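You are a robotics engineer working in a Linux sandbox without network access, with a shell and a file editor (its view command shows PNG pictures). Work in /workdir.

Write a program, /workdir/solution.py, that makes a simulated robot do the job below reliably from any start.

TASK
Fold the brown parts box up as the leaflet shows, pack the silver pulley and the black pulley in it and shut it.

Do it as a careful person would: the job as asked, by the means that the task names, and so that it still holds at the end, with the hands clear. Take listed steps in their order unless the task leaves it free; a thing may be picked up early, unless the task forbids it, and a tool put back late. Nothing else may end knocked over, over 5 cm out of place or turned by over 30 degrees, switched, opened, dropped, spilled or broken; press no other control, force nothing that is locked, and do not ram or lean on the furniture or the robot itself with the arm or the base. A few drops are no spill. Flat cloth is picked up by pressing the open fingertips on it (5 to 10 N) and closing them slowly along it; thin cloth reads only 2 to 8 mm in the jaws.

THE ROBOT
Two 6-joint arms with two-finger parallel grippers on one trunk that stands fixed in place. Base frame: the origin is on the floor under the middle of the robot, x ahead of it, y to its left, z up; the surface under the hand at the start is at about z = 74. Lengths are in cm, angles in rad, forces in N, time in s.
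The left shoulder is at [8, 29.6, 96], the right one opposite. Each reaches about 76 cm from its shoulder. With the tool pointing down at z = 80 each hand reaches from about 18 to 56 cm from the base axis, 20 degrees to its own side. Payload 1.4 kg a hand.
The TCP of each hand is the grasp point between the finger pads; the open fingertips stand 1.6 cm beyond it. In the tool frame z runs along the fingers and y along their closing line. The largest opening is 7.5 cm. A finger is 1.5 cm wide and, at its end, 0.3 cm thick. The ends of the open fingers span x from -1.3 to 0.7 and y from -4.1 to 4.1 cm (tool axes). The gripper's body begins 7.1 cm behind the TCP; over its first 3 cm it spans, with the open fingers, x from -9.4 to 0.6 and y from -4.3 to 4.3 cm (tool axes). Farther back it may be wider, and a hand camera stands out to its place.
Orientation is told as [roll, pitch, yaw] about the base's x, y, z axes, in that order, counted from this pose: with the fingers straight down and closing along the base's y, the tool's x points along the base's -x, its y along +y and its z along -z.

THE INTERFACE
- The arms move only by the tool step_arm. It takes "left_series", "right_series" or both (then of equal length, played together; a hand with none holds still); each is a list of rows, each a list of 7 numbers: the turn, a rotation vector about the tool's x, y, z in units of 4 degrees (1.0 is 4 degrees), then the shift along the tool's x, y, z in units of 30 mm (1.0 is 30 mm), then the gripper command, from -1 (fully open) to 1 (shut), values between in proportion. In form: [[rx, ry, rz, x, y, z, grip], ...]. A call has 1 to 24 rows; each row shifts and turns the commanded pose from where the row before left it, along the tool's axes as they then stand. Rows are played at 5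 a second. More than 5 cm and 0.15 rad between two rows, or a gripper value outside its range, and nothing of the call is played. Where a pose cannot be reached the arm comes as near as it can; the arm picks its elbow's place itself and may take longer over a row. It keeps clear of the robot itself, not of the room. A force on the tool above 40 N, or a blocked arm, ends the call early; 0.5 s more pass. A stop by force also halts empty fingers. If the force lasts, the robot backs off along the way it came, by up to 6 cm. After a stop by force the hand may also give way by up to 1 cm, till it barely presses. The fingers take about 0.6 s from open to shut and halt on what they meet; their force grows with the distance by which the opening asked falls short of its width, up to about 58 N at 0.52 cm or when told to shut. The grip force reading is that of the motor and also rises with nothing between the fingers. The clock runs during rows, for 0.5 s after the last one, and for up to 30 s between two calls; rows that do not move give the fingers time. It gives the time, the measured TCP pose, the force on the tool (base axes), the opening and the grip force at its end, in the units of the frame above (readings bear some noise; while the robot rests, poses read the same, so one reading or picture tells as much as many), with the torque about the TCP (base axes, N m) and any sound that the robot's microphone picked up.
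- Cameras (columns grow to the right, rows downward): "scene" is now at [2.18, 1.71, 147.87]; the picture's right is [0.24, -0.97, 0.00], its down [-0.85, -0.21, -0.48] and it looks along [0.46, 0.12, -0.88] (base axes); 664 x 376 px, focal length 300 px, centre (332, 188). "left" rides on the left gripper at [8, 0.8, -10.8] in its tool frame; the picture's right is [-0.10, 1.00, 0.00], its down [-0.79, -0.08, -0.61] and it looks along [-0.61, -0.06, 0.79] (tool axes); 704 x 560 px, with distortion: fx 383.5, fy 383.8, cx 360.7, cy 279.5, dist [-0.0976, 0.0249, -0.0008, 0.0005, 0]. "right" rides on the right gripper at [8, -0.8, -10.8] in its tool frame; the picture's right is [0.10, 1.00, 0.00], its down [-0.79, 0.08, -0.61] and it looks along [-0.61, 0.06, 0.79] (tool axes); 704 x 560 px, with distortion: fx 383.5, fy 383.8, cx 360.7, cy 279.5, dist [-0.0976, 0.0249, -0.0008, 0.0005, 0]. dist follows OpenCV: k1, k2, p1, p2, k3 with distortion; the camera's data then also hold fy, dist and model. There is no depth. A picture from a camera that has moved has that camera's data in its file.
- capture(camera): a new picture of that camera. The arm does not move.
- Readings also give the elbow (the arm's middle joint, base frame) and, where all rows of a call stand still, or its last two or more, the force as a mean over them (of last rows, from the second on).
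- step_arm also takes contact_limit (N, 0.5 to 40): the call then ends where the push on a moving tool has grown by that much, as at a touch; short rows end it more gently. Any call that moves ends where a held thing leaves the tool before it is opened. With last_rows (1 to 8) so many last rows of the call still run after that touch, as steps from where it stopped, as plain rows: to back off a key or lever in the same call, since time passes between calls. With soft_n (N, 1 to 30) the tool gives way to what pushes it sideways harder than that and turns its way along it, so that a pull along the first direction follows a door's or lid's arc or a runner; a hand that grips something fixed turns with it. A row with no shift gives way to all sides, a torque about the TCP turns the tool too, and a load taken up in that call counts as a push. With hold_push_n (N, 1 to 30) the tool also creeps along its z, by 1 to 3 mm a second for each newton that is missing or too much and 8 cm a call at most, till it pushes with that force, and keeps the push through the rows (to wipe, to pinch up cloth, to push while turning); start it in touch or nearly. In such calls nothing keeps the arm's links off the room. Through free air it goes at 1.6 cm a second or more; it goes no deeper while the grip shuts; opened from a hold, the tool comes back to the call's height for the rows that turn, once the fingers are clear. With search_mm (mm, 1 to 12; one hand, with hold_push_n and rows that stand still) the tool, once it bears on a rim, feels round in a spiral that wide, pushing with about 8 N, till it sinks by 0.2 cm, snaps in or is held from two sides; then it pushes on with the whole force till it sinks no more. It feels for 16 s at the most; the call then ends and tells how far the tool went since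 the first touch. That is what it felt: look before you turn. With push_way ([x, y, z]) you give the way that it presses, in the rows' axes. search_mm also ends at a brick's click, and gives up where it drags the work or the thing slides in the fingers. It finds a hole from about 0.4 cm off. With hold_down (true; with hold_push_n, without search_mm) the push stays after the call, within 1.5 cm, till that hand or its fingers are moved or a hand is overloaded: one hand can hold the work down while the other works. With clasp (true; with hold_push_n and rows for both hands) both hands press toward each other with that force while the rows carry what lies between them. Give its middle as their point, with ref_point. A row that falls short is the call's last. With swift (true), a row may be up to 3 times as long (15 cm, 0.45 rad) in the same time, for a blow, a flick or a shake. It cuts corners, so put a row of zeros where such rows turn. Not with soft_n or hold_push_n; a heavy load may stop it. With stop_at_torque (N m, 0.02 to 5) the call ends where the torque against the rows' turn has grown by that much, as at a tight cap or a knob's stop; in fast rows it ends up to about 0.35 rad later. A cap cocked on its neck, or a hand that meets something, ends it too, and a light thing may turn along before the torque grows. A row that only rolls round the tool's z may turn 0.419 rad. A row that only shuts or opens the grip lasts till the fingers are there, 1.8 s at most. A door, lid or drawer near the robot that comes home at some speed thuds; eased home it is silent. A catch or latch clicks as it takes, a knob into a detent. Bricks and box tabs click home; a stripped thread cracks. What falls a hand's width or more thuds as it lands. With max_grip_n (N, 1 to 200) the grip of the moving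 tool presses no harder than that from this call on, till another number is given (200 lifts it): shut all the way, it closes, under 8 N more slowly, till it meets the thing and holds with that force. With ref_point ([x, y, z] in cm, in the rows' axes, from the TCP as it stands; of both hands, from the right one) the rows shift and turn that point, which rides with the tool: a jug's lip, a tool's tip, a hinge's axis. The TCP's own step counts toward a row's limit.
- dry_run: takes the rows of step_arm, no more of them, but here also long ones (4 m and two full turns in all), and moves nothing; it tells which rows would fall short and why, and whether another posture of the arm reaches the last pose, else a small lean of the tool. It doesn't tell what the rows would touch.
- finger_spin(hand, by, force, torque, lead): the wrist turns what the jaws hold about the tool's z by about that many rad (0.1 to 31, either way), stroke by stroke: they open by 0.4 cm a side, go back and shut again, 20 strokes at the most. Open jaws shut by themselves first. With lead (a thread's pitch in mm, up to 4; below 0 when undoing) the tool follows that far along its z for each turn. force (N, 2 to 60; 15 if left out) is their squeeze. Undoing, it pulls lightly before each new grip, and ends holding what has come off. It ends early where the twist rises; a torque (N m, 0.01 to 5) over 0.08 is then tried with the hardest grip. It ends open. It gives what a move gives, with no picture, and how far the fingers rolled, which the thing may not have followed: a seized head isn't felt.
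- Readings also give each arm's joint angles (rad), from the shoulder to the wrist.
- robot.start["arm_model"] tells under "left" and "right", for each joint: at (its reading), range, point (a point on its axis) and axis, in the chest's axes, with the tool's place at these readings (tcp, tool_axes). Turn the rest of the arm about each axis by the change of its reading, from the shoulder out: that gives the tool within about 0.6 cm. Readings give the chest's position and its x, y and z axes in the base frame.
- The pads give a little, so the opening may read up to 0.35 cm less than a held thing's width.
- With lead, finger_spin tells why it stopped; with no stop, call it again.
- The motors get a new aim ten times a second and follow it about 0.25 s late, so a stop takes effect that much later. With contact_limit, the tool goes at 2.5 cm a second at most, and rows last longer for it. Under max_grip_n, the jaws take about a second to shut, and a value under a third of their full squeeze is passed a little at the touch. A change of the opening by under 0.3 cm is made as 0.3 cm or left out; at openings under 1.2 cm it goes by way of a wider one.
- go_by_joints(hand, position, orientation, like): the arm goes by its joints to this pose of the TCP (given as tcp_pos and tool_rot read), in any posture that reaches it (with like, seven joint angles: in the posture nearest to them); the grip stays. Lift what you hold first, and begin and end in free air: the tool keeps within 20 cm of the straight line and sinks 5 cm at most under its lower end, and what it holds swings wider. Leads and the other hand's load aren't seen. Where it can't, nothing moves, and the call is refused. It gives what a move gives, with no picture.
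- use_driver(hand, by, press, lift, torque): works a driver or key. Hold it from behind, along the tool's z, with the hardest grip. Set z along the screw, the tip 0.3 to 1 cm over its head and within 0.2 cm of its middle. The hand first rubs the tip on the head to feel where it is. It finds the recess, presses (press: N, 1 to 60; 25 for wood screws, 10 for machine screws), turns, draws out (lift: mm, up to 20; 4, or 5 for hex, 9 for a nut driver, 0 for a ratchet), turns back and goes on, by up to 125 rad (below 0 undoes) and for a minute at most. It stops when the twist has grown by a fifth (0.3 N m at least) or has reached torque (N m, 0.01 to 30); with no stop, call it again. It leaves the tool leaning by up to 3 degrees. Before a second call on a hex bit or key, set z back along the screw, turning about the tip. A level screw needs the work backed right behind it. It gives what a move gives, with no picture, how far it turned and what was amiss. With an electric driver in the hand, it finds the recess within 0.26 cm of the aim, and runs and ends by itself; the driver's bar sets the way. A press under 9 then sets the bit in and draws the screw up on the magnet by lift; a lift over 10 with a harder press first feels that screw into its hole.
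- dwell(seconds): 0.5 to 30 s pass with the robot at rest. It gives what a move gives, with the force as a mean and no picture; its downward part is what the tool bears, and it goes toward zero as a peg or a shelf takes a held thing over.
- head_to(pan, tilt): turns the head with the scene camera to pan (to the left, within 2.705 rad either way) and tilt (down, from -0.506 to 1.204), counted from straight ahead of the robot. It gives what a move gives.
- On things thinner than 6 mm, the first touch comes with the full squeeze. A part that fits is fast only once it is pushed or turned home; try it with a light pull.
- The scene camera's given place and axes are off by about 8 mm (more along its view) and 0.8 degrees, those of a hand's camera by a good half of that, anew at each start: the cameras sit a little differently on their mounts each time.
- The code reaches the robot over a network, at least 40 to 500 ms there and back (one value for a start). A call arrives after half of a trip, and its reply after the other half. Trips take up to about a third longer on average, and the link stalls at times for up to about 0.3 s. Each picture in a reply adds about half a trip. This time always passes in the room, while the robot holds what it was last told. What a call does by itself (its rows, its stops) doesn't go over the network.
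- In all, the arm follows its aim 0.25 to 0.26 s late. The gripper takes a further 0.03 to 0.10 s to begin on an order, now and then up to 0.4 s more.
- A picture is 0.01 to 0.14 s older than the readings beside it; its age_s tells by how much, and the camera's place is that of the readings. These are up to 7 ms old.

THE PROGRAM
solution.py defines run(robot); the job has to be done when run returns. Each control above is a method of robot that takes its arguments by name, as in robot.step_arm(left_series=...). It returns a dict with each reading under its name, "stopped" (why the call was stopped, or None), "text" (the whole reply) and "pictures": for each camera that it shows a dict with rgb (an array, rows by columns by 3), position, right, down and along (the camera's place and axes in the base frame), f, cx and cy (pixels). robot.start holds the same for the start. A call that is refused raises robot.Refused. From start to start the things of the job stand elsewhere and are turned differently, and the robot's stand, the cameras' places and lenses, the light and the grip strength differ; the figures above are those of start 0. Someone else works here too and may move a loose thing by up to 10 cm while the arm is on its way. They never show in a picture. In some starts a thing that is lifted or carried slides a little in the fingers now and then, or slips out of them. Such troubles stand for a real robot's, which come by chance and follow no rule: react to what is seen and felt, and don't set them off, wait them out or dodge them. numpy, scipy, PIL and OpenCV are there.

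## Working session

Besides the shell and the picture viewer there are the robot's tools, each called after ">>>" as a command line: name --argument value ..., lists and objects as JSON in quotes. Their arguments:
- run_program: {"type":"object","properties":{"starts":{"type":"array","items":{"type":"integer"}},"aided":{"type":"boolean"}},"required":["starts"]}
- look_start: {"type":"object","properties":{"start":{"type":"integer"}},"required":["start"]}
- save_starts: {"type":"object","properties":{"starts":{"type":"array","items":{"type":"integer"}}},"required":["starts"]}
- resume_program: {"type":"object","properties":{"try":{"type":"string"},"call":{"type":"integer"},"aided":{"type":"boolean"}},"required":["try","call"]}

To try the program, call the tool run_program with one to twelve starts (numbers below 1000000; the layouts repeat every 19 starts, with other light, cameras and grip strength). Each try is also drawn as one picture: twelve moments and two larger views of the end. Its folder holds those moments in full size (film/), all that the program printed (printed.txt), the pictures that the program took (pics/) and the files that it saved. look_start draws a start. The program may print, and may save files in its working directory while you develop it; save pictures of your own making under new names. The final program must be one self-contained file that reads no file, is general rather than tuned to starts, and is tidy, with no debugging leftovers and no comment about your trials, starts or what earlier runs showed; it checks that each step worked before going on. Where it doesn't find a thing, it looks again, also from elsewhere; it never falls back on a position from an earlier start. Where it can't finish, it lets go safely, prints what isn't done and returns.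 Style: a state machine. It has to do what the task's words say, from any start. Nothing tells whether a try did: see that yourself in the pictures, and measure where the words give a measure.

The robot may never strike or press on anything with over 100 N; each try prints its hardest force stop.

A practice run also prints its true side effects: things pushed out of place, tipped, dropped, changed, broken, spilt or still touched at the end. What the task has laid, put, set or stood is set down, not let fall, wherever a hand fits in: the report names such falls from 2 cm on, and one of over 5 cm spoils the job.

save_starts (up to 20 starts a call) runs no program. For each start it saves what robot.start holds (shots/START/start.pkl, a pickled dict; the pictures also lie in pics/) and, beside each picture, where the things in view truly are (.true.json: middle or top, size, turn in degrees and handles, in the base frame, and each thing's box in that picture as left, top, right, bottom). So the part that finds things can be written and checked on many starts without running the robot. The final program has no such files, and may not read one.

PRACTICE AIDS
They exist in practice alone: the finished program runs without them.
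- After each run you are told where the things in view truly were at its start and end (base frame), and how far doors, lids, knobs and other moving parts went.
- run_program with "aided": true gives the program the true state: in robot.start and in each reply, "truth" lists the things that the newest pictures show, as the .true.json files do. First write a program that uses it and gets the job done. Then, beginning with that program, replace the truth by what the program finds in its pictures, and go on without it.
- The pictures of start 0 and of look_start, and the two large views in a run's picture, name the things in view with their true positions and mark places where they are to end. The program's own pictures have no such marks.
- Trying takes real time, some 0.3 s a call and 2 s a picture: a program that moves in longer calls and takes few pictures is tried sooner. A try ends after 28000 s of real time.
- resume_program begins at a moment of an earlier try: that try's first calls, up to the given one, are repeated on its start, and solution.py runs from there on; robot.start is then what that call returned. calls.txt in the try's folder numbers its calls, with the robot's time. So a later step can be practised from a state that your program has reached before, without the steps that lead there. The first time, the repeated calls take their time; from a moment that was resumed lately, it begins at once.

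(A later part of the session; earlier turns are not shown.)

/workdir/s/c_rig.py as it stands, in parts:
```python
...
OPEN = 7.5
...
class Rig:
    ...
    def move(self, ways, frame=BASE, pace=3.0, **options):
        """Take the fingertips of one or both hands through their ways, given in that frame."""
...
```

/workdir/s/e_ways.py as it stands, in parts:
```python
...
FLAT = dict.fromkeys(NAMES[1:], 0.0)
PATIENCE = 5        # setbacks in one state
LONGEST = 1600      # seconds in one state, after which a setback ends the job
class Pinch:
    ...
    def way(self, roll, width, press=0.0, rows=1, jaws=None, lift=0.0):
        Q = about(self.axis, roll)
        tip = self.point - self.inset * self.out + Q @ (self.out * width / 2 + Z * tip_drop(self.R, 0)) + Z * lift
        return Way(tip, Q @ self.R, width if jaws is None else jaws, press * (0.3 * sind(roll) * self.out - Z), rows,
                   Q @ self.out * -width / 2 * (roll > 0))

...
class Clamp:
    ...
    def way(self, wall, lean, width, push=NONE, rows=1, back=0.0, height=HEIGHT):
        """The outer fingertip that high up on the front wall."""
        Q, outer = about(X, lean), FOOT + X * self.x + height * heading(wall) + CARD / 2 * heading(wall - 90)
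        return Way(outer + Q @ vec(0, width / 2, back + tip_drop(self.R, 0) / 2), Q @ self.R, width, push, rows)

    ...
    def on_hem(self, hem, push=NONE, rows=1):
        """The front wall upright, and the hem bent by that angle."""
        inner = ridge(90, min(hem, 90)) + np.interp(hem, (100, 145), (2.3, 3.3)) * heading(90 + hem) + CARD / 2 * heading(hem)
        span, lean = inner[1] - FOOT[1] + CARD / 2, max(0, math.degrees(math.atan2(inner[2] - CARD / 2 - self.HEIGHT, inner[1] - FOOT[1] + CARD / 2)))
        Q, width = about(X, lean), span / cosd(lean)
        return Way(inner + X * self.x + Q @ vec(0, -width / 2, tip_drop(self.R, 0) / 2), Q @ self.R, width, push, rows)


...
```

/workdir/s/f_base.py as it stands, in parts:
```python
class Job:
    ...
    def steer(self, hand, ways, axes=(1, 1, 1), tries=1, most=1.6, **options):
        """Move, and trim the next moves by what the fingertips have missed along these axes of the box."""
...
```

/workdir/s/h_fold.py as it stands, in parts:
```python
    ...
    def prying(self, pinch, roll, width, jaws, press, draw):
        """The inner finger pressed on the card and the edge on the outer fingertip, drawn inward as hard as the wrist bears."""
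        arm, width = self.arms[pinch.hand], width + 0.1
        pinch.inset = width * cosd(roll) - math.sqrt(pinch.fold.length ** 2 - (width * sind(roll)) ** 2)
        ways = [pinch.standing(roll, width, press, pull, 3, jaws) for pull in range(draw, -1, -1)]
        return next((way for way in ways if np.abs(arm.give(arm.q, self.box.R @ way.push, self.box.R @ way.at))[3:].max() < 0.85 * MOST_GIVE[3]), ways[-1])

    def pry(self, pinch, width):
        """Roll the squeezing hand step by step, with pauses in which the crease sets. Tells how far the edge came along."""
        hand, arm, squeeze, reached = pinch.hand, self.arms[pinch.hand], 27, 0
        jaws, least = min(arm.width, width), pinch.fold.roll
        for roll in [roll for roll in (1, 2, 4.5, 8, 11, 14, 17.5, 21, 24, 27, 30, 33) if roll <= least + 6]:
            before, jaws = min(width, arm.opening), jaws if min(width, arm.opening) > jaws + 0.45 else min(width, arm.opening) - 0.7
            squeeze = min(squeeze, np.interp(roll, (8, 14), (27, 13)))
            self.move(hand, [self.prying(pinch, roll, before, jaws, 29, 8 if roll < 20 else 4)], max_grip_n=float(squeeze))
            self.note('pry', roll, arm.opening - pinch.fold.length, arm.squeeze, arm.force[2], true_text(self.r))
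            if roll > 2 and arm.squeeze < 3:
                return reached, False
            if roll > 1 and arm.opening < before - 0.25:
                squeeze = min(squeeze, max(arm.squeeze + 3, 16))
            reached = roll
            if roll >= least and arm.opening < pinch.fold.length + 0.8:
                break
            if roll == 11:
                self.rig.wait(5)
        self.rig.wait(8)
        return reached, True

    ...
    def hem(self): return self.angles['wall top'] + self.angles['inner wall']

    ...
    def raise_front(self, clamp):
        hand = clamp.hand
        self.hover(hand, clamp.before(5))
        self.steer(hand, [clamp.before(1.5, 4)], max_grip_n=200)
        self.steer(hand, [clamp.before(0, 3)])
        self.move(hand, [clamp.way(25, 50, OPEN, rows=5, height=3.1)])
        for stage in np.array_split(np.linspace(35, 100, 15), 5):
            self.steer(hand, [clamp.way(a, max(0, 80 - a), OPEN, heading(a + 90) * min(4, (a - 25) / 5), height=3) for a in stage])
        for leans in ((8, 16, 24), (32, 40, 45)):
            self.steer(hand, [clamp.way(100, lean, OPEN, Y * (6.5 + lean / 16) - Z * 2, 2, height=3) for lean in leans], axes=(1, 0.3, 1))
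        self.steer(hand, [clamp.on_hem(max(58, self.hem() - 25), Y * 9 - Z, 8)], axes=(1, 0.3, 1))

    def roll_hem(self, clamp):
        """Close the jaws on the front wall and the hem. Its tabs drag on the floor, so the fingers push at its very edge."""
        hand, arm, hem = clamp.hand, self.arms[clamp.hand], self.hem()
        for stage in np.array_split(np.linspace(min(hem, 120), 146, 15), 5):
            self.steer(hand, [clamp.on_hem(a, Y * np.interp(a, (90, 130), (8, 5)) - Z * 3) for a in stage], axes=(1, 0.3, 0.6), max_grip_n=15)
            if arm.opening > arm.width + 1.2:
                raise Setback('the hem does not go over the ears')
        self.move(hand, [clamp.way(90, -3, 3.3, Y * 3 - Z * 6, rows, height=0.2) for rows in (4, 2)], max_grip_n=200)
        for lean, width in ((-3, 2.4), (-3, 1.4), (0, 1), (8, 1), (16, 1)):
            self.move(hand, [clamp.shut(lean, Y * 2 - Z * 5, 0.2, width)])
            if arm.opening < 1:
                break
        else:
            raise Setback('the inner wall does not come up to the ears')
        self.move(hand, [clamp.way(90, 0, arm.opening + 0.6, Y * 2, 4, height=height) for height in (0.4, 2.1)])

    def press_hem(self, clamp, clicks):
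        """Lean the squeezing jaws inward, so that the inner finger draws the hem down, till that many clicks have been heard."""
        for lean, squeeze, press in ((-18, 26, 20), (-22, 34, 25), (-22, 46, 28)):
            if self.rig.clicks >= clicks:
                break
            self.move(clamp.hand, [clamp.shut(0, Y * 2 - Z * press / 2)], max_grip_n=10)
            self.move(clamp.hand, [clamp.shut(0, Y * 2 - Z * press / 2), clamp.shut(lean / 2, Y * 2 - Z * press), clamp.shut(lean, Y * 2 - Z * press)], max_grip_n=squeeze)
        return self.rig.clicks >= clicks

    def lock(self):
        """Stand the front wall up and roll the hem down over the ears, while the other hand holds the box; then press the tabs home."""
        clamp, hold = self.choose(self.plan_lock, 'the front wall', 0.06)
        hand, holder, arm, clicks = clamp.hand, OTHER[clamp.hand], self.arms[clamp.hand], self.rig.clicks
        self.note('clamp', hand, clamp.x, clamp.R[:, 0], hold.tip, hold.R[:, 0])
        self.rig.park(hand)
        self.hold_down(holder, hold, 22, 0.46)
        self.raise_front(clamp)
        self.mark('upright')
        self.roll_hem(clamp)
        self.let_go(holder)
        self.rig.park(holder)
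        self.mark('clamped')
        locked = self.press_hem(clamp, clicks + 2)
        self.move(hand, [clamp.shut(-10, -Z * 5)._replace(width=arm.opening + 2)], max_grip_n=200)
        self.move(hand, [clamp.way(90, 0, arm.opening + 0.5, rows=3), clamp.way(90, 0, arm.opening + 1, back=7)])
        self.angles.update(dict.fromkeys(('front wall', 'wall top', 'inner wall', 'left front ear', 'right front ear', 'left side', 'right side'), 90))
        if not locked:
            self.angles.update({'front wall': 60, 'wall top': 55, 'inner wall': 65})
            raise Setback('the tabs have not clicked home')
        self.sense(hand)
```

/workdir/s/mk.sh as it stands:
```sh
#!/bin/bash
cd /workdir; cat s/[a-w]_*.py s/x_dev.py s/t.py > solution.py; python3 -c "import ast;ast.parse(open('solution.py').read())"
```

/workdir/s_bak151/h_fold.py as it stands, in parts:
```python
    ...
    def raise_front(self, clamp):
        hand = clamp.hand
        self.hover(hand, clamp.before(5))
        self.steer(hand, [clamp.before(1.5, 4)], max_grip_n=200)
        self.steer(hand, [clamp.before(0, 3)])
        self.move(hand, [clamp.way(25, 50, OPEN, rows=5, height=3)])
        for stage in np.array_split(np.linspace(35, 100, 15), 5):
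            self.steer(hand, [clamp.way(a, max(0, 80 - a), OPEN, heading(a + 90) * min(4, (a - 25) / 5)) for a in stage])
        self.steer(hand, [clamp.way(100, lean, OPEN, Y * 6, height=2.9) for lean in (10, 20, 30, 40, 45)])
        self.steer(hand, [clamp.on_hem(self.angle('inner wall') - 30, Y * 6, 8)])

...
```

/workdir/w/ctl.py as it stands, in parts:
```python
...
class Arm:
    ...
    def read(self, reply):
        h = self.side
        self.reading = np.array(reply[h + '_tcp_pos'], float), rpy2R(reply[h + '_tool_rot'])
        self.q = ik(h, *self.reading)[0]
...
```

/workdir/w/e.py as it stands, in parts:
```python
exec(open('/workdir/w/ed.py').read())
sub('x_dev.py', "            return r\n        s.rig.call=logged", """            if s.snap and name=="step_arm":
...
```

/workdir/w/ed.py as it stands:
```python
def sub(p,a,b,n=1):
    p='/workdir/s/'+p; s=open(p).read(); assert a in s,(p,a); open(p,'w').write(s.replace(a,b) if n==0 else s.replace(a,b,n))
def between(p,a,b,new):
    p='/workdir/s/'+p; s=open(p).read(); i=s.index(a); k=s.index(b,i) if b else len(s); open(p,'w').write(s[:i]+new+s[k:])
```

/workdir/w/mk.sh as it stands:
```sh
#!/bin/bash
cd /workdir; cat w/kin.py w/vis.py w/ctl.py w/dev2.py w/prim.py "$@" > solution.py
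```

```bash
cd /workdir; ls runs | tail -12; for s in 111 66; do echo == $s; awk '/close the front/{f=1} /fold the flap/{if(f&&c++>0)exit} f' runs/213_start$s/log.txt | cut -c1-210 | head -150; done | head -230
```

```text
211_start60
211_start62
211_start71
211_start73
212_start79
212_start81
212_start90
212_start92
213_start111
213_start57
213_start58
213_start66
== 111
MARK 769 > close the front t=2023  BNone
2023 s: close the front
769 worth the front wall 0.22 
769 pinch front wall left [-2.   -8.16  0.3 ] -3.0 
780 catch -6.0 6.26 5.73 0.1 
781 catch -5.2 6.26 5.7 5.6 
782 catch -4.4 6.26 5.62 9.8 
783 pry 1 1.17 10.9 23.5  BNone 
784 pry 2 0.67 11.4 22.7  BNone 
785 pry 4.5 0.65 14.6 23.0  BNone 
786 pry 8 0.49 14.5 23.0  BNone 
787 pry 11 0.48 13.2 24.0  BNone 
789 pry 14 0.46 11.6 23.3  BNone 
790 pry 17.5 0.44 10.9 23.4  BNone 
791 pry 21 0.42 10.1 24.0  BNone 
792 held front wall 0.9 -4.4 21  BNone
  see 796 left None 338/0.44 378/0.50 FW=8
  front wall at 8 degrees
MARK 796 front wall t=2084  BNone
796 worth the front wall 0.22 
796 pinch front wall left [ 0.   -8.16  0.3 ] -3.0 
   LAG 797 left 0.064 [ 3. -5. -0.] [0. 0. 0.]
805 catch -6.0 6.47 6.01 0.1 
806 catch -5.2 6.47 5.96 8.7 
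807 pry 1 1.4 9.9 24.0  BNone 
808 pry 2 1.06 20.4 22.8  BNone 
809 pry 4.5 1.04 18.9 25.0  BNone 
810 pry 8 0.85 12.6 24.3  BNone 
811 pry 11 0.55 10.0 23.9  BNone 
813 pry 14 0.52 9.0 24.4  BNone 
814 pry 17.5 0.49 15.0 23.7  BNone 
815 pry 21 0.46 13.1 26.0  BNone 
816 held front wall 0.9 -5.2 21  BNone
  see 820 left None 264/0.47 394/0.52 FW=13
  front wall at 13 degrees
MARK 820 front wall t=2134  BNone
820 worth the front wall 0.22 
820 pinch front wall left [ 2.   -8.16  0.3 ] -3.0 
828 holding 22.11 3.04 0.84 
830 held front wall 4.3 4.8  BNone
  see 833 left None 329/0.30 444/0.42 FW=25
  front wall at 25 degrees
MARK 833 front wall t=2183  BNone
833 worth the front wall 0.16 
833 clamp right 0 [-1.  0.  0.] [0.   4.7  0.72] [-0.5  -0.68  0.53] 
  see 839 right None 257/0.48 555/0.60
  840 r to [ -0.   -12.6    5.05] err [ 0.26 -0.36  0.16] [-0.3 -0.1  0. ] w7.5/7.5 g0.1 F [-1.  0.  1.]  BNone
  841 r to [  0.   -11.45   4.08] err [0.02 0.05 0.  ] [-0.3 -0.3  0. ] w7.5/7.5 g0.1 F [-0. -1.  2.]  BNone
  842 r to [ 0.   -8.62  4.2 ] err [-0.27  0.06 -0.41] [-0.2  0.4  0. ] w7.5/7.5 g0.1 F [ 2. -0.  0.]  BNone
  843 r to [-0.   -7.37  4.33] err [-0.19  0.28 -0.25] [1.4 0.2 0.1] w7.5/7.5 g1.1 F [ 4. -4. -4.]  BNone
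  844 r to [-0.   -6.39  4.01] err [-0.16 -0.03 -0.22] [0.8 0.  0.3] w7.5/7.5 g0.8 F [-5. -5. -3.]  BNone
  845 r to [-0.   -5.51  3.47] err [-0.13 -0.13 -0.19] [0.3 0.7 0.4] w7.5/7.5 g1.0 F [-0. -5. -1.]  BNone
  846 r to [ 0.   -4.77  3.13] err [-0.08 -0.51 -0.23] [-0.4  0.7 -0. ] w7.5/7.5 g1.2 F [-5. -8. -2.]  BNone
  847 r to [ 0.   -4.04  3.13] err [-0.08 -1.21 -0.28] [-2.   1.3 -0.1] w7.5/7.5 g1.3 F [-3. -7. -2.]  BNone
  848 r to [-0.   -4.36  4.66] err [-0.05 -0.73 -0.49] [-5.8  0.9  0. ] w7.5/7.5 g0.9 F [ 3. -9.  1.]  BNone
  849 r to [-0.   -5.14  5.78] err [-0.01 -0.53 -0.43] [-6.   1.3 -0.8] w7.5/7.5 g0.9 F [ -1. -12.   3.]  BNone
  850 r to [-0.   -7.02  4.2 ] err [-0.13 -0.02  0.21] [-3.9  1.2 -0.5] w4.1/4.0 g3.5 F [ -0. -11.   2.]  BNone
MARK 852 upright t=2218  BNone
  853 r to [-0.   -6.77  3.55] err [-0.1  -0.11  0.28] [-1.8  1.4 -0.1] w3.7/3.6 g7.9 F [ -1. -12.   2.]  BNone
  854 r to [-0.   -6.75  3.22] err [-0.06 -0.16  0.61] [-1.5  1.3  0. ] w3.4/3.3 g4.0 F [ -3. -10.   4.]  BNone
  855 r to [-0.   -6.68  2.85] err [-0.02 -0.22  1.26] [-1.7  1.5  0.3] w3.4/3.3 g1.4 F [-4. -9.  6.]  BNone
  856 r to [-0.   -6.73  2.22] err [ 0.04 -0.08  1.77] [-1.3  1.3  0.4] w3.3/3.2 g9.7 F [-2. -8. 10.]  BNone
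  857 r to [-0.   -6.92  1.41] err [ 0.07 -0.02  2.43] [-1.6  1.2  0.4] w3.0/2.8 g8.8 F [ 1. -6. 17.]  BNone
  858 r to [-0.   -6.66  0.26] err [-0.   -0.24  3.32] [-1.5  0.5  0.5] w3.3/3.3 g1.5 F [-2. -5. 23.]  BNone
  859 r to [ 0.   -7.11  0.29] err [ 0.15 -0.81  3.52] [-3.3  0.3  1.1] w0.0/0.0 g40.0 F [ 0. -3. 24.]  BNone
  860 r to [-0.   -8.01  2.25] err [0.16 0.35 1.79] [-0.5  0.2  0.7] w0.5/0.6 g1.5 F [ 5. -2. 13.]  BNone
MARK 864 clamped t=2240  BNone
  865 r to [ 0.   -7.81  2.25] err [0.11 0.09 1.59] [-0.7  0.3  0.6] w0.0/0.0 g16.0 F [-2. -4. 22.]  BNone
  866 r to [ 0.   -7.83  2.1 ] err [0.09 0.17 1.54] [-1.7  0.5  0.9] w0.0/0.0 g15.7 F [-3. -2. 30.]  BNone
  867 r to [ 0.   -7.81  2.25] err [0.13 0.12 1.55] [-1.8  0.   1. ] w0.0/0.0 g16.0 F [ 1. -2. 24.]  BNone
  868 r to [-0.   -7.85  2.06] err [-0.    0.14  1.32] [-1.9  0.4  1.2] w0.0/0.0 g16.3 F [-2. -2. 32.]  BNone
  869 r to [ 0.   -7.81  2.25] err [0.11 0.11 1.51] [-1.7  0.3  1.4] w0.0/0.0 g16.2 F [ 0. -1. 26.]  BNone
  870 r to [-0.   -7.85  2.06] err [0.05 0.13 1.45] [-1.6  0.6  1.3] w0.0/0.0 g15.5 F [-2. -1. 31.]  BNone
  setback: the tabs have not clicked home
MARK 872 setback t=2261  BNone
2261 s: close the front
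875 worth the front wall 0.22 
  see 878 left None 300/0.55 396/0.54 FW=48 WT=44 IW=53
878 worth the front wall 0.16 
878 clamp right 0 [-1.  0.  0.] [0.   5.5  0.72] [-0.5  -0.68  0.53] 
  see 884 right None 338/0.36 477/0.72
  885 r to [  0.   -12.6    5.05] err [ 0.12 -0.16  0.06] [-0.3 -0.2 -0.1] w7.5/7.5 g0.2 F [-5.  1.  1.]  BNone
  886 r to [  0.   -11.45   4.08] err [ 0.28 -0.14  0.22] [-0.2 -0.4 -0.1] w7.5/7.5 g0.0 F [ 0. -0.  0.]  BNone
  887 r to [-0.   -8.62  4.2 ] err [-0.23  0.   -0.32] [-0.1 -0.1  0.2] w7.5/7.5 g0.0 F [ 0. -0. -0.]  BNone
  888 r to [-0.   -7.37  4.33] err [-0.34  0.91  0.3 ] [3.  0.  0.5] w7.5/7.5 g0.0 F [-4. -2. -1.]  BNone
  889 r to [ 0.   -6.39  4.01] err [-0.19  0.47  0.16] [ 2.9 -0.   0.5] w7.5/7.5 g0.1 F [ 0. -2. -1.]  BNone
  890 r to [ 0.   -5.51  3.47] err [-0.16  0.21 -0.03] [2.9 0.1 0.5] w7.5/7.5 g0.1 F [-1. -2. -1.]  BNone
  891 r to [-0.   -4.77  3.13] err [-0.17 -0.22 -0.24] [2.3 0.4 0.3] w7.5/7.5 g0.1 F [-2. -4.  0.]  BNone
  892 r to [ 0.   -4.04  3.13] err [-0.12 -0.59 -0.26] [1.3 0.8 0.1] w7.5/7.5 g0.2 F [ 1. -2.  1.]  BNone
  893 r to [ 0.   -4.36  4.66] err [-0.08 -0.24 -0.47] [-0.9  1.3  0.6] w7.5/7.5 g0.4 F [ 2. -5.  3.]  BNone
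  894 r to [ 0.   -5.14  5.78] err [-0.11 -0.16 -0.43] [-1.3  1.1  0.6] w7.5/7.5 g0.1 F [-4. -6.  1.]  BNone
  895 r to [ 0.  -6.9  4. ] err [-0.14  0.3   0.18] [-0.3  0.9  1.2] w4.0/3.9 g1.8 F [-0. -5.  0.]  BNone
MARK 897 upright t=2310  BNone
  898 r to [-0.   -6.76  3.23] err [-0.08  0.22  0.25] [1.4 1.3 1. ] w3.4/3.3 g2.3 F [-3. -6.  2.]  BNone
  899 r to [-0.   -6.69  2.96] err [-0.    0.19  0.51] [2.1 1.6 0.7] w3.4/3.3 g1.4 F [ 1. -4.  3.]  BNone
  900 r to [ 0.   -6.69  2.65] err [0.01 0.19 0.98] [2.  1.6 0.7] w3.3/3.2 g1.1 F [-4. -7.  6.]  BNone
  901 r to [-0.   -6.76  2.02] err [0.05 0.21 1.5 ] [2.  1.6 0.7] w3.2/3.1 g8.1 F [-2. -4. 11.]  BNone
  902 r to [ 0.   -6.92  1.41] err [0.02 0.29 2.05] [2.  1.7 0.7] w3.0/2.8 g10.9 F [-2. -5. 15.]  BNone
  903 r to [-0.   -6.66  0.26] err [0.04 0.04 2.79] [2.5 1.7 0.6] w3.3/3.3 g0.0 F [-3. -5. 20.]  BNone
  904 r to [-0.   -7.11  0.29] err [ 0.16 -0.3   1.65] [1.6 1.5 0.2] w1.8/0.0 g45.8 F [-5. -6. 17.]  BNone
  905 r to [ 0.   -7.61  0.31] err [0.19 0.16 1.65] [1.9 1.6 0.2] w1.8/0.0 g44.7 F [-1. -3. 17.]  BNone
  906 r to [-0.   -7.81  0.35] err [0.2  0.21 1.66] [2.1 1.2 0.5] w1.6/0.0 g39.1 F [ 1. -3. 17.]  BNone
  907 r to [ 0.   -7.81  0.42] err [0.2  0.18 1.7 ] [1.5 0.9 0.6] w1.6/0.0 g34.1 F [-0. -2. 18.]  BNone
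  908 r to [ 0.   -7.83  0.49] err [0.19 0.2  1.52] [2.3 1.3 0.5] w1.6/0.0 g34.9 F [-2. -3. 17.]  BNone
  setback: the inner wall does not come up to the ears
MARK 908 setback t=2328  BNone
2328 s: close the front
913 worth the front wall 0.22 
  see 916 left None 268/0.43 305/0.50 FW=55 WT=49 IW=59
916 worth the front wall 0.16 
916 clamp right 0 [-1.  0.  0.] [0.   5.5  0.72] [-0.5  -0.68  0.53] 
  see 922 right None 363/0.43 438/0.67
  923 r to [  0.   -12.6    5.05] err [ 0.34 -0.22  0.14] [-0.3 -0.6  0. ] w7.5/7.5 g0.1 F [ 1. -0.  1.]  BNone
  924 r to [  0.   -11.45   4.08] err [-0.01 -0.04 -0.05] [-0.1 -0.5  0. ] w7.5/7.5 g0.0 F [-0.  0.  0.]  BNone
  925 r to [-0.   -8.62  4.2 ] err [-0.2   0.12 -0.28] [-0.1 -0.  -0.1] w7.5/7.5 g0.1 F [ 1. -1. -0.]  BNone
  926 r to [ 0.   -7.37  4.33] err [-0.34  0.83  0.06] [2.5 0.3 0.6] w7.5/7.5 g0.0 F [-1. -2. -2.]  BNone
  927 r to [ 0.   -6.39  4.01] err [-0.07  0.34  0.32] [ 2.6 -0.1  0.5] w7.5/7.5 g0.1 F [-3. -2. -0.]  BNone
  928 r to [ 0.   -5.51  3.47] err [-0.06  0.11  0.1 ] [2.4 0.  0.3] w7.5/7.5 g0.0 F [-4. -4.  1.]  BNone
  929 r to [-0.   -4.77  3.13] err [-0.06 -0.25 -0.09] [ 1.8  0.2 -0. ] w7.5/7.5 g0.2 F [-4. -5.  1.]  BNone
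  930 r to [-0.   -4.04  3.13] err [-0.06 -0.68 -0.16] [0.7 0.3 0.2] w7.5/7.5 g0.3 F [-2. -5.  2.]  BNone
  931 r to [-0.   -4.36  4.66] err [ 0.02 -0.35 -0.35] [-1.3  0.4  0.1] w7.5/7.5 g0.1 F [ 4. -6.  4.]  BNone
  932 r to [-0.   -5.14  5.78] err [-0.05 -0.24 -0.4 ] [-2.2  0.5  0.1] w7.5/7.5 g0.0 F [ 1. -7.  3.]  BNone
  933 r to [ 0.   -6.77  3.58] err [-0.06  0.22  0.17] [0.8 0.3 0.4] w3.6/3.6 g2.8 F [-3. -9.  1.]  BNone
MARK 935 upright t=2385  BNone
  936 r to [ 0.   -6.68  2.88] err [-0.03  0.17  1.06] [1.3 0.5 0.3] w3.4/3.3 g1.2 F [-5. -8.  6.]  BNone
  937 r to [ 0.   -6.68  2.67] err [-0.01  0.16  1.31] [1.9 0.9 0.4] w3.4/3.3 g0.3 F [-2. -7.  8.]  BNone
  938 r to [-0.   -6.72  2.25] err [0.02 0.14 1.62] [1.7 0.9 0.4] w3.2/3.2 g7.5 F [-2. -6. 13.]  BNone
  939 r to [-0.   -6.8   1.82] err [0.   0.22 1.93] [1.7 0.9 0.4] w3.2/3.0 g7.0 F [-2. -7. 14.]  BNone
  940 r to [ 0.   -6.92  1.41] err [0.01 0.26 2.23] [1.7 0.8 0.4] w3.0/2.8 g11.0 F [-2. -7. 16.]  BNone
  941 r to [ 0.   -6.66  0.26] err [0.02 0.04 3.05] [2.1 1.1 0.4] w3.3/3.3 g0.0 F [ 0. -4. 22.]  BNone
  942 r to [-0.   -7.11  0.29] err [ 0.05 -0.78  2.7 ] [-0.4  0.6  0.3] w0.9/0.0 g51.8 F [ 1. -4. 21.]  BNone
   NOTE 943 heard: click, click
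  943 r to [ 0.   -7.58  2.25] err [ 0.36 -0.16 -1.77] [ 0.3 -0.1  0.2] w1.4/1.5 g0.6 F [ 3.  0. -0.]  BNone
MARK 947 clamped t=2406  BNone
MARK 951 > fold the flap and wings t=2410  BNone
== 66
MARK 735 > close the front t=1902  BNone
1902 s: close the front
735 worth the front wall 0.22 
735 pinch front wall left [-2.   -8.16  0.3 ] -3.0 
744 catch -6.0 6.3 5.94 6.6 
745 pry 1 1.55 15.7 25.8  BNone 
746 pry 2 1.31 16.3 25.7  BNone 
747 pry 4.5 1.31 16.1 25.7  BNone 
748 pry 8 1.28 14.4 24.7  BNone 
749 pry 11 1.22 19.0 24.9  BNone 
751 pry 14 1.19 10.1 25.8  BNone 
752 pry 17.5 1.16 9.5 25.4  BNone 
753 pry 21 1.1 9.1 25.7  BNone 
754 pry 24 1.07 10.3 25.3  BNone 
755 pry 27 1.01 9.6 26.1  BNone 
756 held front wall 0.9 -6.0 27  BNone
  see 760 left None 312/0.41 283/0.52 FW=15
  front wall at 15 degrees
MARK 760 front wall t=1953  BNone
760 worth the front wall 0.22 
760 pinch front wall left [-1.   -8.16  0.3 ] -3.0 
769 holding 24.03 2.82 0.99 
   NOTE 770 stopped in row 12 (left hand): the held thing left the tool; the commanded pose is now the measured one
   LAG 770 left 0.113 [ 1. -1. -0.] [  0.  -4. -25.]
772 held front wall 4.02 0.1  BNone
  see 775 left None 314/0.31 358/0.44 FW=30
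  front wall at 30 degrees
MARK 775 front wall t=2006  BNone
775 worth the front wall 0.14 
775 clamp right 0 [-0.94  0.   -0.34] [0.  5.5 0.6] [-0.87 -0.39  0.31] 
  see 782 right None 200/0.74 528/0.48
  783 r to [  0.   -12.69   5.12] err [-0.12  0.02  0.21] [0.1 0.2 0.1] w7.5/7.5 g0.0 F [-1. -0.  2.]  BNone
  784 r to [ -0.   -11.55   4.16] err [-0.02 -0.1  -0.08] [0.1 0.3 0.1] w7.5/7.5 g0.0 F [-1. -1.  1.]  BNone
  785 r to [-0.   -8.71  4.27] err [ 0.15 -0.01 -0.02] [0.3 0.1 0.1] w7.5/7.5 g0.1 F [-2. -1.  2.]  BNone
  786 r to [ 0.   -7.44  4.42] err [0.35 0.62 0.32] [ 2.2 -0.1  0.7] w7.5/7.5 g0.8 F [-2. -2. -2.]  BNone
  787 r to [-0.   -6.43  4.12] err [0.34 0.48 0.49] [ 2.4 -1.   0.4] w7.5/7.5 g0.3 F [-3. -6. -2.]  BNone
  788 r to [ 0.   -5.52  3.59] err [ 0.33 -0.06 -0.06] [ 2.5 -1.5  0.1] w7.5/7.5 g0.3 F [-3. -5. -0.]  BNone
  789 r to [-0.   -4.77  3.25] err [ 0.33 -0.31 -0.16] [ 2.1 -2.  -0. ] w7.5/7.5 g0.7 F [-3. -8. -1.]  BNone
  790 r to [ 0.   -4.04  3.25] err [ 0.33 -0.39 -0.11] [ 1.2 -2.4 -0.4] w7.5/7.5 g0.9 F [-0. -5. -0.]  BNone
  791 r to [ 0.   -4.41  4.77] err [ 0.18 -0.12 -0.06] [-0.5 -3.2 -0.4] w7.5/7.5 g0.9 F [ 1. -7.  0.]  BNone
  792 r to [ 0.   -5.22  5.87] err [-0.01 -0.11 -0.12] [-1.3 -3.8 -0.6] w7.5/7.5 g0.6 F [ 1. -8.  3.]  BNone
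  793 r to [ 0.   -7.11  4.28] err [-0.18  0.31  0.47] [-0.1 -3.4 -0.3] w4.1/4.0 g2.4 F [ 1. -7.  1.]  BNone
MARK 795 upright t=2042  BNone
  796 r to [ 0.   -6.81  3.57] err [-0.07  0.34  0.36] [ 2.9 -2.2  0.1] w3.5/3.5 g1.0 F [  0. -10.   5.]  BNone
  797 r to [ 0.   -6.77  3.27] err [-0.04  0.31  0.67] [ 2.8 -2.3 -0.2] w3.2/3.3 g0.7 F [-1. -9.  6.]  BNone
  798 r to [ 0.   -6.69  2.92] err [0.01 0.35 1.18] [ 2.4 -1.9  0.3] w3.2/3.3 g0.1 F [-3. -9. 11.]  BNone
  799 r to [ 0.   -6.73  2.29] err [0.04 0.4  1.86] [ 2.  -2.   0.6] w3.2/3.2 g0.1 F [-3. -8. 14.]  BNone
  800 r to [-0.   -6.92  1.53] err [0.09 0.61 2.52] [ 2.  -1.9  1. ] w3.1/2.8 g12.5 F [-5. -9. 18.]  BNone
  801 r to [ 0.   -6.66  0.38] err [0.1  0.19 3.4 ] [ 1.1 -0.7  1.2] w3.3/3.3 g0.0 F [-6. -8. 26.]  BNone
  802 r to [ 0.   -7.11  0.41] err [ 0.2  -0.57  3.14] [-1.1 -1.  -0.1] w1.1/0.0 g53.1 F [-4. -4. 25.]  BNone
  803 r to [ 0.   -7.6   0.43] err [ 0.25 -0.14  3.13] [-0.6 -1.5 -0.1] w1.0/0.0 g53.0 F [-4. -5. 26.]  BNone
  804 r to [-0.   -7.81  0.47] err [0.26 0.03 3.08] [-0.6 -1.5 -0.1] w1.0/0.0 g53.3 F [-6. -4. 26.]  BNone
  805 r to [-0.   -7.83  0.54] err [0.19 0.12 2.89] [ 0.2 -0.9  0.1] w1.0/0.0 g52.9 F [-5. -6. 30.]  BNone
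  806 r to [ 0.   -7.52  2.37] err [ 0.5   0.3  -0.77] [ 2.3 -1.4 -0.1] w1.9/1.6 g30.7 F [-2. -5.  1.]  BNone
MARK 810 clamped t=2068  BNone
  811 r to [-0.   -7.81  2.37] err [ 0.3   1.18 -0.95] [ 3.3 -1.2 -0. ] w1.9/0.0 g12.1 F [-1. -3. 12.]  BNone
  812 r to [ 0.   -7.8   2.21] err [ 0.13  1.22 -1.17] [ 6.   0.8 -1.5] w2.5/0.0 g27.4 F [ 2. -4. 23.]  BNone
  813 r to [-0.   -7.81  2.37] err [ 0.34  1.17 -1.97] [ 2.9 -1.6  0. ] w2.1/0.0 g8.7 F [4. 3. 8.]  BNone
  814 r to [ 0.   -7.8   2.17] err [ 0.24  2.78 -1.8 ] [11.3  1.5 -2.9] w1.8/0.0 g28.3 F [-2. -9. 25.]  BNone
  815 r to [-0.   -7.81  2.37] err [ 0.51  2.52 -2.05] [ 5.4 -1.8  0.1] w1.3/0.0 g9.4 F [2. 4. 9.]  BNone
  816 r to [ 0.   -7.8   2.17] err [ 0.51  3.96 -1.95] [14.   1.5 -2.9] w1.1/0.0 g46.1 F [-3. -9. 26.]  BNone
   NOTE 817 heard: click, click
  setback: the tabs have not clicked home
MARK 818 setback t=2090  BNone
2090 s: close the front
821 worth the front wall 0.22 
  see 824 left None 310/0.26 340/0.47 FW=88 WT=72 IW=52
MARK 824 > fold the flap and wings t=2104  BNone
```

```bash
cd /workdir; for r in 213_start57 213_start58 212_start79 212_start90 212_start81; do echo == $r; grep -E "ear at|clamp " runs/$r/log.txt | cut -c1-110 | tail -7; grep -A9 "upright" runs/$r/log.txt | cut -c1-125 | sed 's/ BNone//' | head -12; done
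```

```text
== 213_start57
  right front ear at 94 degrees, right side at 80 degrees
  right back ear at 34 degrees, right side at 84 degrees
  right back ear at 88 degrees, right side at 84 degrees
  left back ear at 90 degrees, left side at 73 degrees
  left front ear at 98 degrees, left side at 79 degrees
916 clamp right -2.5 [-0.87  0.   -0.5 ] [0.   4.7  0.39] [-1.  0.  0.] 
MARK 936 upright t=2315 
  937 r to [-2.5  -6.89  3.83] err [-0.53  0.6   0.06] [2.5 0.9 1.4] w3.7/3.7 g1.1 F [-0. -7.  3.] 
  938 r to [-2.5  -6.82  3.46] err [-0.39  0.6   0.43] [3.6 1.7 1.7] w3.5/3.4 g0.1 F [-3. -8.  8.] 
  939 r to [-2.5  -6.71  3.09] err [-0.15  0.64  0.81] [3.7 1.9 1.8] w3.5/3.3 g0.4 F [-7. -8. 12.] 
  940 r to [-2.5  -6.72  2.47] err [-0.1   0.57  1.2 ] [3.5 2.1 1.7] w3.2/3.2 g5.0 F [-8. -6. 17.] 
  941 r to [-2.5  -6.92  1.58] err [0.59 0.52 0.18] [ 2.4 -0.   1.2] w2.8/2.8 g4.6 F [-3. -5. 10.] 
  942 r to [-2.5  -6.65  0.44] err [ 0.56  0.37 -0.07] [ 3.  -0.5  0.7] w3.2/3.3 g3.3 F [-3. -2. 12.] 
  943 r to [-2.5  -7.1   0.46] err [ 0.61 -0.34 -0.03] [ 1.7 -0.3 -0.9] w0.9/0.0 g58.0 F [-2. -3. 12.] 
   NOTE 944 heard: click, click
  944 r to [-2.5  -7.58  2.43] err [ 0.66  0.18 -1.21] [ 1.9 -0.7  0.5] w1.5/1.5 g0.0 F [ 1. -0. -1.] 
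== 213_start58
  right front ear at 70 degrees, right side at 73 degrees
  right front ear at 90 degrees, right side at 72 degrees
  right back ear at 6 degrees, right side at 86 degrees
  right back ear at 94 degrees, right side at 87 degrees
  left back ear at 90 degrees, left side at 81 degrees
  left front ear at 97 degrees, left side at 82 degrees
825 clamp right 0 [-1.  0.  0.] [-2.    5.5   0.72] [-0.5  -0.68  0.53] 
MARK 844 upright t=2155 
  845 r to [-0.   -6.76  3.54] err [-0.12  0.26  0.19] [2.7 0.7 0.3] w3.5/3.6 g2.8 F [-1. -7.  2.] 
  846 r to [-0.   -6.75  3.21] err [-0.05  0.33  0.5 ] [2.5 0.8 0.5] w3.5/3.3 g1.0 F [-3. -6.  2.] 
  847 r to [-0.   -6.68  2.84] err [0.03 0.27 0.76] [3.4 0.9 0.5] w3.5/3.3 g0.0 F [-4. -6.  5.] 
  848 r to [-0.   -6.73  2.21] err [0.03 0.23 1.17] [3.4 1.2 0.3] w3.2/3.2 g4.4 F [-4. -6.  8.] 
  849 r to [-0.   -6.92  1.41] err [0.05 0.24 1.83] [2.5 0.9 0.3] w2.9/2.8 g6.5 F [-1. -5. 11.] 
  850 r to [-0.   -6.66  0.26] err [ 0.21  0.03 -0.06] [ 1.6  0.5 -0. ] w3.2/3.3 g3.5 F [-1. -4.  9.] 
  851 r to [ 0.   -7.11  0.29] err [ 0.22 -0.7  -0.04] [ 0.5  0.7 -0. ] w0.9/0.0 g48.8 F [ 2. -3.  8.] 
   NOTE 852 heard: click, click
  852 r to [ 0.   -7.58  2.25] err [ 0.48  0.02 -1.77] [ 1.3 -0.2  0.1] w1.5/1.5 g0.8 F [ 4.  0. -2.] 
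== 212_start79
  right front ear at 92 degrees, right side at 83 degrees
  right back ear at 93 degrees, right side at 90 degrees
  left back ear at 93 degrees, left side at 76 degrees
  left front ear at 84 degrees, left side at 85 degrees
702 clamp right 0 [-0.87  0.   -0.5 ] [ 0.  15.   0.3] [-1.  0.  0.] 
MARK 722 upright t=1727 
  723 r to [-0.   -6.85  3.7 ] err [-0.04  0.32 -0.17] [ 1.5 -2.4 -0.2] w3.6/3.6 g3.5 F [ 1. -8.  3.] 
  724 r to [ 0.   -6.82  3.38] err [-0.06  0.24  0.04] [ 1.8 -2.4 -0.6] w3.2/3.3 g4.0 F [ 1. -7.  3.] 
  725 r to [ 0.   -6.7   3.02] err [-0.05  0.28  0.26] [ 2.3 -1.9 -0.6] w3.2/3.3 g2.9 F [-1. -8.  5.] 
  726 r to [-0.   -6.73  2.4 ] err [-0.04  0.3   0.8 ] [ 1.9 -1.9 -0.5] w3.2/3.2 g1.5 F [-1. -7.  8.] 
  727 r to [-0.   -6.92  1.58] err [-0.01  0.43  1.55] [ 1.4 -2.3 -0.1] w3.0/2.8 g10.6 F [-3. -7. 12.] 
  728 r to [ 0.   -6.65  0.44] err [0.01 0.1  0.23] [ 0.7 -1.3 -0.2] w3.3/3.3 g0.1 F [-2. -5.  9.] 
  729 r to [ 0.   -7.1   0.46] err [ 0.04 -0.62  0.21] [-0.3 -1.2 -1. ] w1.0/0.0 g50.0 F [-4. -7. 14.] 
   NOTE 730 heard: click, click
  730 r to [ 0.   -7.53  2.43] err [-0.07  0.13 -1.56] [ 0.6 -1.  -0.1] w1.6/1.6 g0.5 F [ 1.  0. -1.] 
== 212_start90
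  right front ear at 91 degrees, right side at 83 degrees
  right back ear at 77 degrees, right side at 92 degrees
  left back ear at 87 degrees, left side at 78 degrees
  left front ear at 94 degrees, left side at 86 degrees
647 clamp right 0 [-0.87  0.   -0.5 ] [ 0.  15.   0.3] [-1.  0.  0.] 
MARK 667 upright t=1696 
  668 r to [ 0.   -6.87  3.77] err [-0.26  0.19 -0.46] [ 1.1 -2.  -0.7] w3.6/3.6 g3.2 F [ 1. -8.  1.] 
   NOTE 669 stopped in row 3 (right hand): the held thing left the tool; the commanded pose is now the measured one
   LAG 669 left 0.119 [ 0. -0.  1.] [  0.   0. -27.]
  669 r to [-0.   -6.82  3.42] err [-0.02 -0.02 -0.04] [ 1.1 -2.2 -1.3] w3.2/3.3 g1.7 F [ 0. -1.  0.] 
  672 r to [ 0.   -6.71  3.06] err [-0.13  0.33 -0.03] [ 1.9 -1.3 -0.3] w3.3/3.3 g5.2 F [-2. -9.  3.] 
  673 r to [-0.   -6.72  2.44] err [-0.11  0.35  0.31] [ 1.9 -1.2 -0.2] w3.3/3.2 g5.3 F [-3. -9.  5.] 
  674 r to [-0.   -6.92  1.58] err [-0.08  0.35  1.11] [ 1.2 -1.3 -0.1] w2.8/2.8 g8.8 F [-1. -5.  9.] 
  675 r to [-0.   -6.65  0.44] err [0.04 0.08 0.24] [ 1.1 -1.8  0. ] w3.2/3.3 g4.4 F [-2. -5. 11.] 
  676 r to [ 0.   -7.1   0.46] err [ 0.01 -0.6   0.25] [-0.4 -1.6 -0.8] w0.9/0.0 g55.0 F [-1. -6. 10.] 
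== 212_start81
  right front ear at 92 degrees, right side at 83 degrees
  right back ear at 94 degrees, right side at 89 degrees
  left back ear at 87 degrees, left side at 81 degrees
  left front ear at 97 degrees, left side at 85 degrees
742 clamp right 0 [-0.87  0.   -0.5 ] [ 0.  15.   0.3] [-1.  0.  0.] 
774 clamp right 0 [-0.98  0.   -0.17] [ 0.  15.   0.3] [-1.  0.  0.] 
809 clamp right 0 [-0.94  0.   -0.34] [ 0.  15.   0.3] [-1.  0.  0.] 
MARK 763 upright t=1845 
  764 r to [-0.   -6.86  3.71] err [-0.75  2.04 -0.23] [6.7 3.6 2.5] w4.5/3.6 g17.7 F [-1. -1.  0.] 
  765 r to [-0.   -6.82  3.39] err [-0.64  2.15  0.02] [7.2 3.9 1.4] w4.5/3.3 g16.9 F [-2. -2.  1.] 
  766 r to [-0.   -6.7   3.03] err [-0.51  2.18 -0.26] [7.8 3.4 0.2] w4.5/3.3 g17.0 F [-3. -2.  0.] 
  setback: the hem does not go over the ears
MARK 766 setback t=1849 
1849 s: close the front
771 worth the front wall 0.22 
  see 774 left None 382/0.28 408/0.44 FW=30 WT=92 IW=32
774 worth the front wall 0.22 
--
MARK 793 upright t=1902 
```

```bash
cd /workdir; for r in 213_start111 213_start66 212_start92; do echo == $r; grep -E "ear at|clamp " runs/$r/log.txt | cut -c1-110 | head -7; done
```

```text
== 213_start111
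  right front ear at 90 degrees, right side at 86 degrees
  right back ear at 93 degrees, right side at 92 degrees
  left back ear at 88 degrees, left side at 75 degrees
  left front ear at 97 degrees, left side at 81 degrees
833 clamp right 0 [-1.  0.  0.] [0.   4.7  0.72] [-0.5  -0.68  0.53] 
878 clamp right 0 [-1.  0.  0.] [0.   5.5  0.72] [-0.5  -0.68  0.53] 
916 clamp right 0 [-1.  0.  0.] [0.   5.5  0.72] [-0.5  -0.68  0.53] 
== 213_start66
  right front ear at 90 degrees, right side at 83 degrees
  right back ear at 94 degrees, right side at 88 degrees
  left back ear at 93 degrees, left side at 77 degrees
  left front ear at 89 degrees, left side at 81 degrees
775 clamp right 0 [-0.94  0.   -0.34] [0.  5.5 0.6] [-0.87 -0.39  0.31] 
== 212_start92
  right front ear at 88 degrees, right side at 91 degrees
  right back ear at 92 degrees, right side at 92 degrees
  left back ear at 92 degrees, left side at 81 degrees
  left front ear at 89 degrees, left side at 83 degrees
734 clamp right 2.5 [-0.98  0.   -0.17] [ 0.  15.   0.3] [-0.5  -0.87  0.  ] 
767 clamp right 0 [-0.98  0.   -0.17] [ 0.   15.    0.45] [-0.49 -0.85  0.21] 
811 clamp right 2.5 [-0.87  0.   -0.5 ] [ 0.   15.    0.58] [-0.79 -0.46  0.41] 
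```

```bash
cd /workdir; grep -h -B4 -A3 "blocked" runs/213_start66/log.txt runs/212_start79/log.txt runs/213_start57/log.txt runs/213_start58/log.txt runs/213_start111/log.txt | cut -c1-260 | sed 's/ BNone//' | head -70; grep -c setback: runs/21[23]*/log.txt; grep -h setback: runs/21[023]*/log.txt | sort | uniq -c
```

```text
588 pry 17.5 0.94 9.5 25.5  
589 pry 21 0.91 9.3 27.8  
590 pry 24 0.85 8.9 25.9  
591 pry 27 0.82 9.3 26.6  
   NOTE 592 stopped in row 3 (left hand): the arm was blocked (hand on something outside); the commanded pose is now the measured one (array([0.71, 0.81, 1.65, 0.28, 1.42, 0.81]), array([0.7 , 0.97, 1.75, 0.48, 1.56, 0.76]), array([ -0.27,   3.73, -29.03]))
   LAG 592 left 0.149 [-0. -1.  2.] [ -0.   4. -29.]
  setback: the move was cut short (stopped in row 3 (left hand): the arm was blocked (hand on something outside); the commanded pose is now the measured one)
MARK 592 setback t=1539 
1539 s: bend the hem
596 worth the wall top 0.22 
--
619 pry 17.5 0.67 10.8 25.0  
620 pry 21 0.64 8.1 26.6  
621 pry 24 0.58 9.9 24.9  
622 pry 27 0.52 9.1 24.9  
   NOTE 623 stopped in row 3 (left hand): the arm was blocked (hand on something outside); the commanded pose is now the measured one (array([0.71, 0.82, 1.65, 0.27, 1.41, 0.81]), array([0.7 , 0.96, 1.75, 0.49, 1.56, 0.76]), array([ -0.23,   2.77, -29.02]))
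   LAG 623 left 0.119 [ 2. -2.  2.] [ -0.   3. -29.]
  setback: the move was cut short (stopped in row 3 (left hand): the arm was blocked (hand on something outside); the commanded pose is now the measured one)
MARK 623 setback t=1610 
1610 s: bend the hem
627 worth the wall top 0.22 
--
651 pry 17.5 0.34 12.6 26.2  
652 pry 21 0.28 9.7 26.6  
653 pry 24 0.25 9.9 26.2  
654 pry 27 0.19 9.3 25.9  
   NOTE 655 stopped in row 3 (left hand): the arm was blocked (hand on something outside); the commanded pose is now the measured one (array([0.7 , 0.81, 1.65, 0.27, 1.4 , 0.79]), array([0.69, 0.97, 1.75, 0.48, 1.55, 0.75]), array([ -0.44,   2.69, -29.03]))
   LAG 655 left 0.142 [ 1. -2.  2.] [ -0.   3. -29.]
  setback: the move was cut short (stopped in row 3 (left hand): the arm was blocked (hand on something outside); the commanded pose is now the measured one)
MARK 655 setback t=1681 
1681 s: bend the hem
659 worth the wall top 0.22 
--
182 pry 8 1.53 18.5 22.8  
183 pry 11 1.49 16.6 23.0  
185 pry 14 1.46 15.1 23.5  
186 pry 17.5 1.43 12.7 23.8  
   NOTE 187 stopped in row 3 (left hand): the arm was blocked (hand on something outside); the commanded pose is now the measured one (array([0.36, 0.8 , 1.63, 0.41, 1.69, 1.89]), array([0.38, 0.95, 1.73, 0.64, 1.76, 1.86]), array([ -2.06,   0.13, -29.  ]))
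   LAG 187 left 0.131 [ 4. -1.  2.] [ -2.   0. -29.]
  setback: the move was cut short (stopped in row 3 (left hand): the arm was blocked (hand on something outside); the commanded pose is now the measured one)
MARK 187 setback t=412 
412 s: raise the sides
191 worth the left side 0.22 
--
213 pry 8 1.1 14.2 22.5  
214 pry 11 1.06 14.2 23.7  
216 pry 14 1.03 12.5 24.8  
217 pry 17.5 0.96 9.4 22.9  
   NOTE 218 stopped in row 3 (left hand): the arm was blocked (hand on something outside); the commanded pose is now the measured one (array([0.36, 0.8 , 1.63, 0.43, 1.7 , 1.91]), array([0.38, 0.95, 1.73, 0.66, 1.76, 1.87]), array([ -2.13,   0.14, -28.99]))
   LAG 218 left 0.140 [-2.  2.  2.] [ -2.   0. -29.]
  setback: the move was cut short (stopped in row 3 (left hand): the arm was blocked (hand on something outside); the commanded pose is now the measured one)
MARK 218 setback t=480 
480 s: raise the sides
222 worth the left side 0.22 
--
583 pry 17.5 0.42 11.1 22.0  
584 pry 21 0.39 9.5 21.9  
585 pry 24 0.29 10.7 21.9  
586 pry 27 0.29 9.5 23.5  
   NOTE 587 stopped in row 3 (left hand): the arm was blocked (hand on something outside); the commanded pose is now the measured one (array([0.69, 0.83, 1.59, 0.26, 1.42, 0.88]), array([0.68, 0.97, 1.71, 0.48, 1.54, 0.83]), array([ -0.25,   0.82, -29.  ]))
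   LAG 587 left 0.134 [ 1. -1. -1.] [ -0.   1. -29.]
  setback: the move was cut short (stopped in row 3 (left hand): the arm was blocked (hand on something outside); the commanded pose is now the measured one)
MARK 587 setback t=1401 
1401 s: bend the hem
591 worth the wall top 0.22 
runs/212_start79/log.txt:5
runs/212_start81/log.txt:4
runs/212_start90/log.txt:0
runs/212_start92/log.txt:6
runs/213_start111/log.txt:2
runs/213_start57/log.txt:2
runs/213_start58/log.txt:1
runs/213_start66/log.txt:6
      7   setback: the hem does not go over the ears
      1   setback: the inner wall does not come up to the ears
      1   setback: the left wing does not stay up
      2   setback: the move was cut short (out of reach)
      1   setback: the move was cut short (stopped in row 2 (left hand): the force on the tool passed its limit at 40 N (the readings are from after the stop); the commanded pose is now the measured one)
      7   setback: the move was cut short (stopped in row 3 (left hand): the arm was blocked (hand on something outside); the commanded pose is now the measured one)
      1   setback: the move was cut short (stopped in row 8 (left hand): the force on the tool passed its limit at 40 N (the readings are from after the stop); the commanded pose is now the measured one)
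      3   setback: the pulley has moved
      1   setback: the pulley is not in the fingers
      2   setback: the tabs have not clicked home
```

```bash
cd /workdir; python3 - <<'E'
exec(open('/workdir/w/ed.py').read())
sub('h_fold.py',"clamp.way(25, 50, OPEN, rows=5, height=3.1)","clamp.way(25, 50, OPEN, rows=5, height=3)")
sub('h_fold.py',"min(4, (a - 25) / 5), height=3) for a in stage])","min(4, (a - 25) / 5), height=2.75) for a in stage])")
sub('h_fold.py',"Y * (6.5 + lean / 16) - Z * 2, 2, height=3)","Y * (7 + lean / 15) - Z * 2, 2, height=2.75)")
sub('h_fold.py',"max(58, self.hem() - 25), Y * 9 - Z, 8)","max(58, self.hem() - 25), Y * 9.5 - Z * 2, 8)")
sub('h_fold.py',"""            self.steer(hand, [clamp.on_hem(a, Y * np.interp(a, (90, 130), (8, 5)) - Z * 3) for a in stage], axes=(1, 0.3, 0.6), max_grip_n=15)
""","""            pushes = [Y * np.interp(a, (90, 130), (8.5, 5)) - Z * np.interp(a, (75, 105, 125, 146), (3.5, 7, 7, 4)) for a in stage]
            self.steer(hand, list(map(clamp.on_hem, stage, pushes)), axes=(1, 0.3, 0.6), max_grip_n=15)
""")
sub('h_fold.py',"""max_grip_n=squeeze)
        return self.rig.clicks >= clicks
""","""max_grip_n=squeeze)
""")
sub('h_fold.py',"        locked = self.press_hem(clamp, clicks + 2)\n","        self.press_hem(clamp, clicks + 2)\n")
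sub('h_fold.py',"        if not locked:\n","        if self.rig.clicks < clicks + 2:\n")
sub('h_fold.py',"""            self.move(hand, [self.prying(pinch, roll, before, jaws, 29, 8 if roll < 20 else 4)], max_grip_n=float(squeeze))
""","""            way = self.prying(pinch, roll, before, jaws, 29, 8 if roll < 20 else 4)
            self.move(hand, [way._replace(push=way.push * np.interp(roll, (14, 21), (1, 0.9)))], max_grip_n=float(squeeze))
""")
sub('e_ways.py',"PATIENCE = 5        #","PATIENCE = 8        #")
E
diff -r s s_bak213; cat /tmp/c.py | head -40; bash s/mk.sh; timeout 300 python3 /tmp/c.py 2>&1 | tail -30 | cut -c1-160
```

```text
diff -r s/e_ways.py s_bak213/e_ways.py
12c12
< PATIENCE = 8        # setbacks in one state
---
> PATIENCE = 5        # setbacks in one state
diff -r s/h_fold.py s_bak213/h_fold.py
114,115c114
<             way = self.prying(pinch, roll, before, jaws, 29, 8 if roll < 20 else 4)
<             self.move(hand, [way._replace(push=way.push * np.interp(roll, (14, 21), (1, 0.9)))], max_grip_n=float(squeeze))
---
>             self.move(hand, [self.prying(pinch, roll, before, jaws, 29, 8 if roll < 20 else 4)], max_grip_n=float(squeeze))
247c246
<         self.move(hand, [clamp.way(25, 50, OPEN, rows=5, height=3)])
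---
>         self.move(hand, [clamp.way(25, 50, OPEN, rows=5, height=3.1)])
249c248
<             self.steer(hand, [clamp.way(a, max(0, 80 - a), OPEN, heading(a + 90) * min(4, (a - 25) / 5), height=2.75) for a in stage])
---
>             self.steer(hand, [clamp.way(a, max(0, 80 - a), OPEN, heading(a + 90) * min(4, (a - 25) / 5), height=3) for a in stage])
251,252c250,251
<             self.steer(hand, [clamp.way(100, lean, OPEN, Y * (7 + lean / 15) - Z * 2, 2, height=2.75) for lean in leans], axes=(1, 0.3, 1))
<         self.steer(hand, [clamp.on_hem(max(58, self.hem() - 25), Y * 9.5 - Z * 2, 8)], axes=(1, 0.3, 1))
---
>             self.steer(hand, [clamp.way(100, lean, OPEN, Y * (6.5 + lean / 16) - Z * 2, 2, height=3) for lean in leans], axes=(1, 0.3, 1))
>         self.steer(hand, [clamp.on_hem(max(58, self.hem() - 25), Y * 9 - Z, 8)], axes=(1, 0.3, 1))
258,259c257
<             pushes = [Y * np.interp(a, (90, 130), (8.5, 5)) - Z * np.interp(a, (75, 105, 125, 146), (3.5, 7, 7, 4)) for a in stage]
<             self.steer(hand, list(map(clamp.on_hem, stage, pushes)), axes=(1, 0.3, 0.6), max_grip_n=15)
---
>             self.steer(hand, [clamp.on_hem(a, Y * np.interp(a, (90, 130), (8, 5)) - Z * 3) for a in stage], axes=(1, 0.3, 0.6), max_grip_n=15)
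277a276
>         return self.rig.clicks >= clicks
292c291
<         self.press_hem(clamp, clicks + 2)
---
>         locked = self.press_hem(clamp, clicks + 2)
296c295
<         if self.rig.clicks < clicks + 2:
---
>         if not locked:
exec(open('/tmp/a.py').read().split("j=sim(")[0])
DevJob.mark=lambda *a:None; DevJob.note=lambda *a:None
for run,k in (('212_start92',734),('212_start79',702),('212_start81',742)):
    try: sim(run,k,'lock',squeeze=0)
    except Setback as e: print('setback',e)
setback the tabs have not clicked home
setback the tabs have not clicked home
setback the tabs have not clicked home
```

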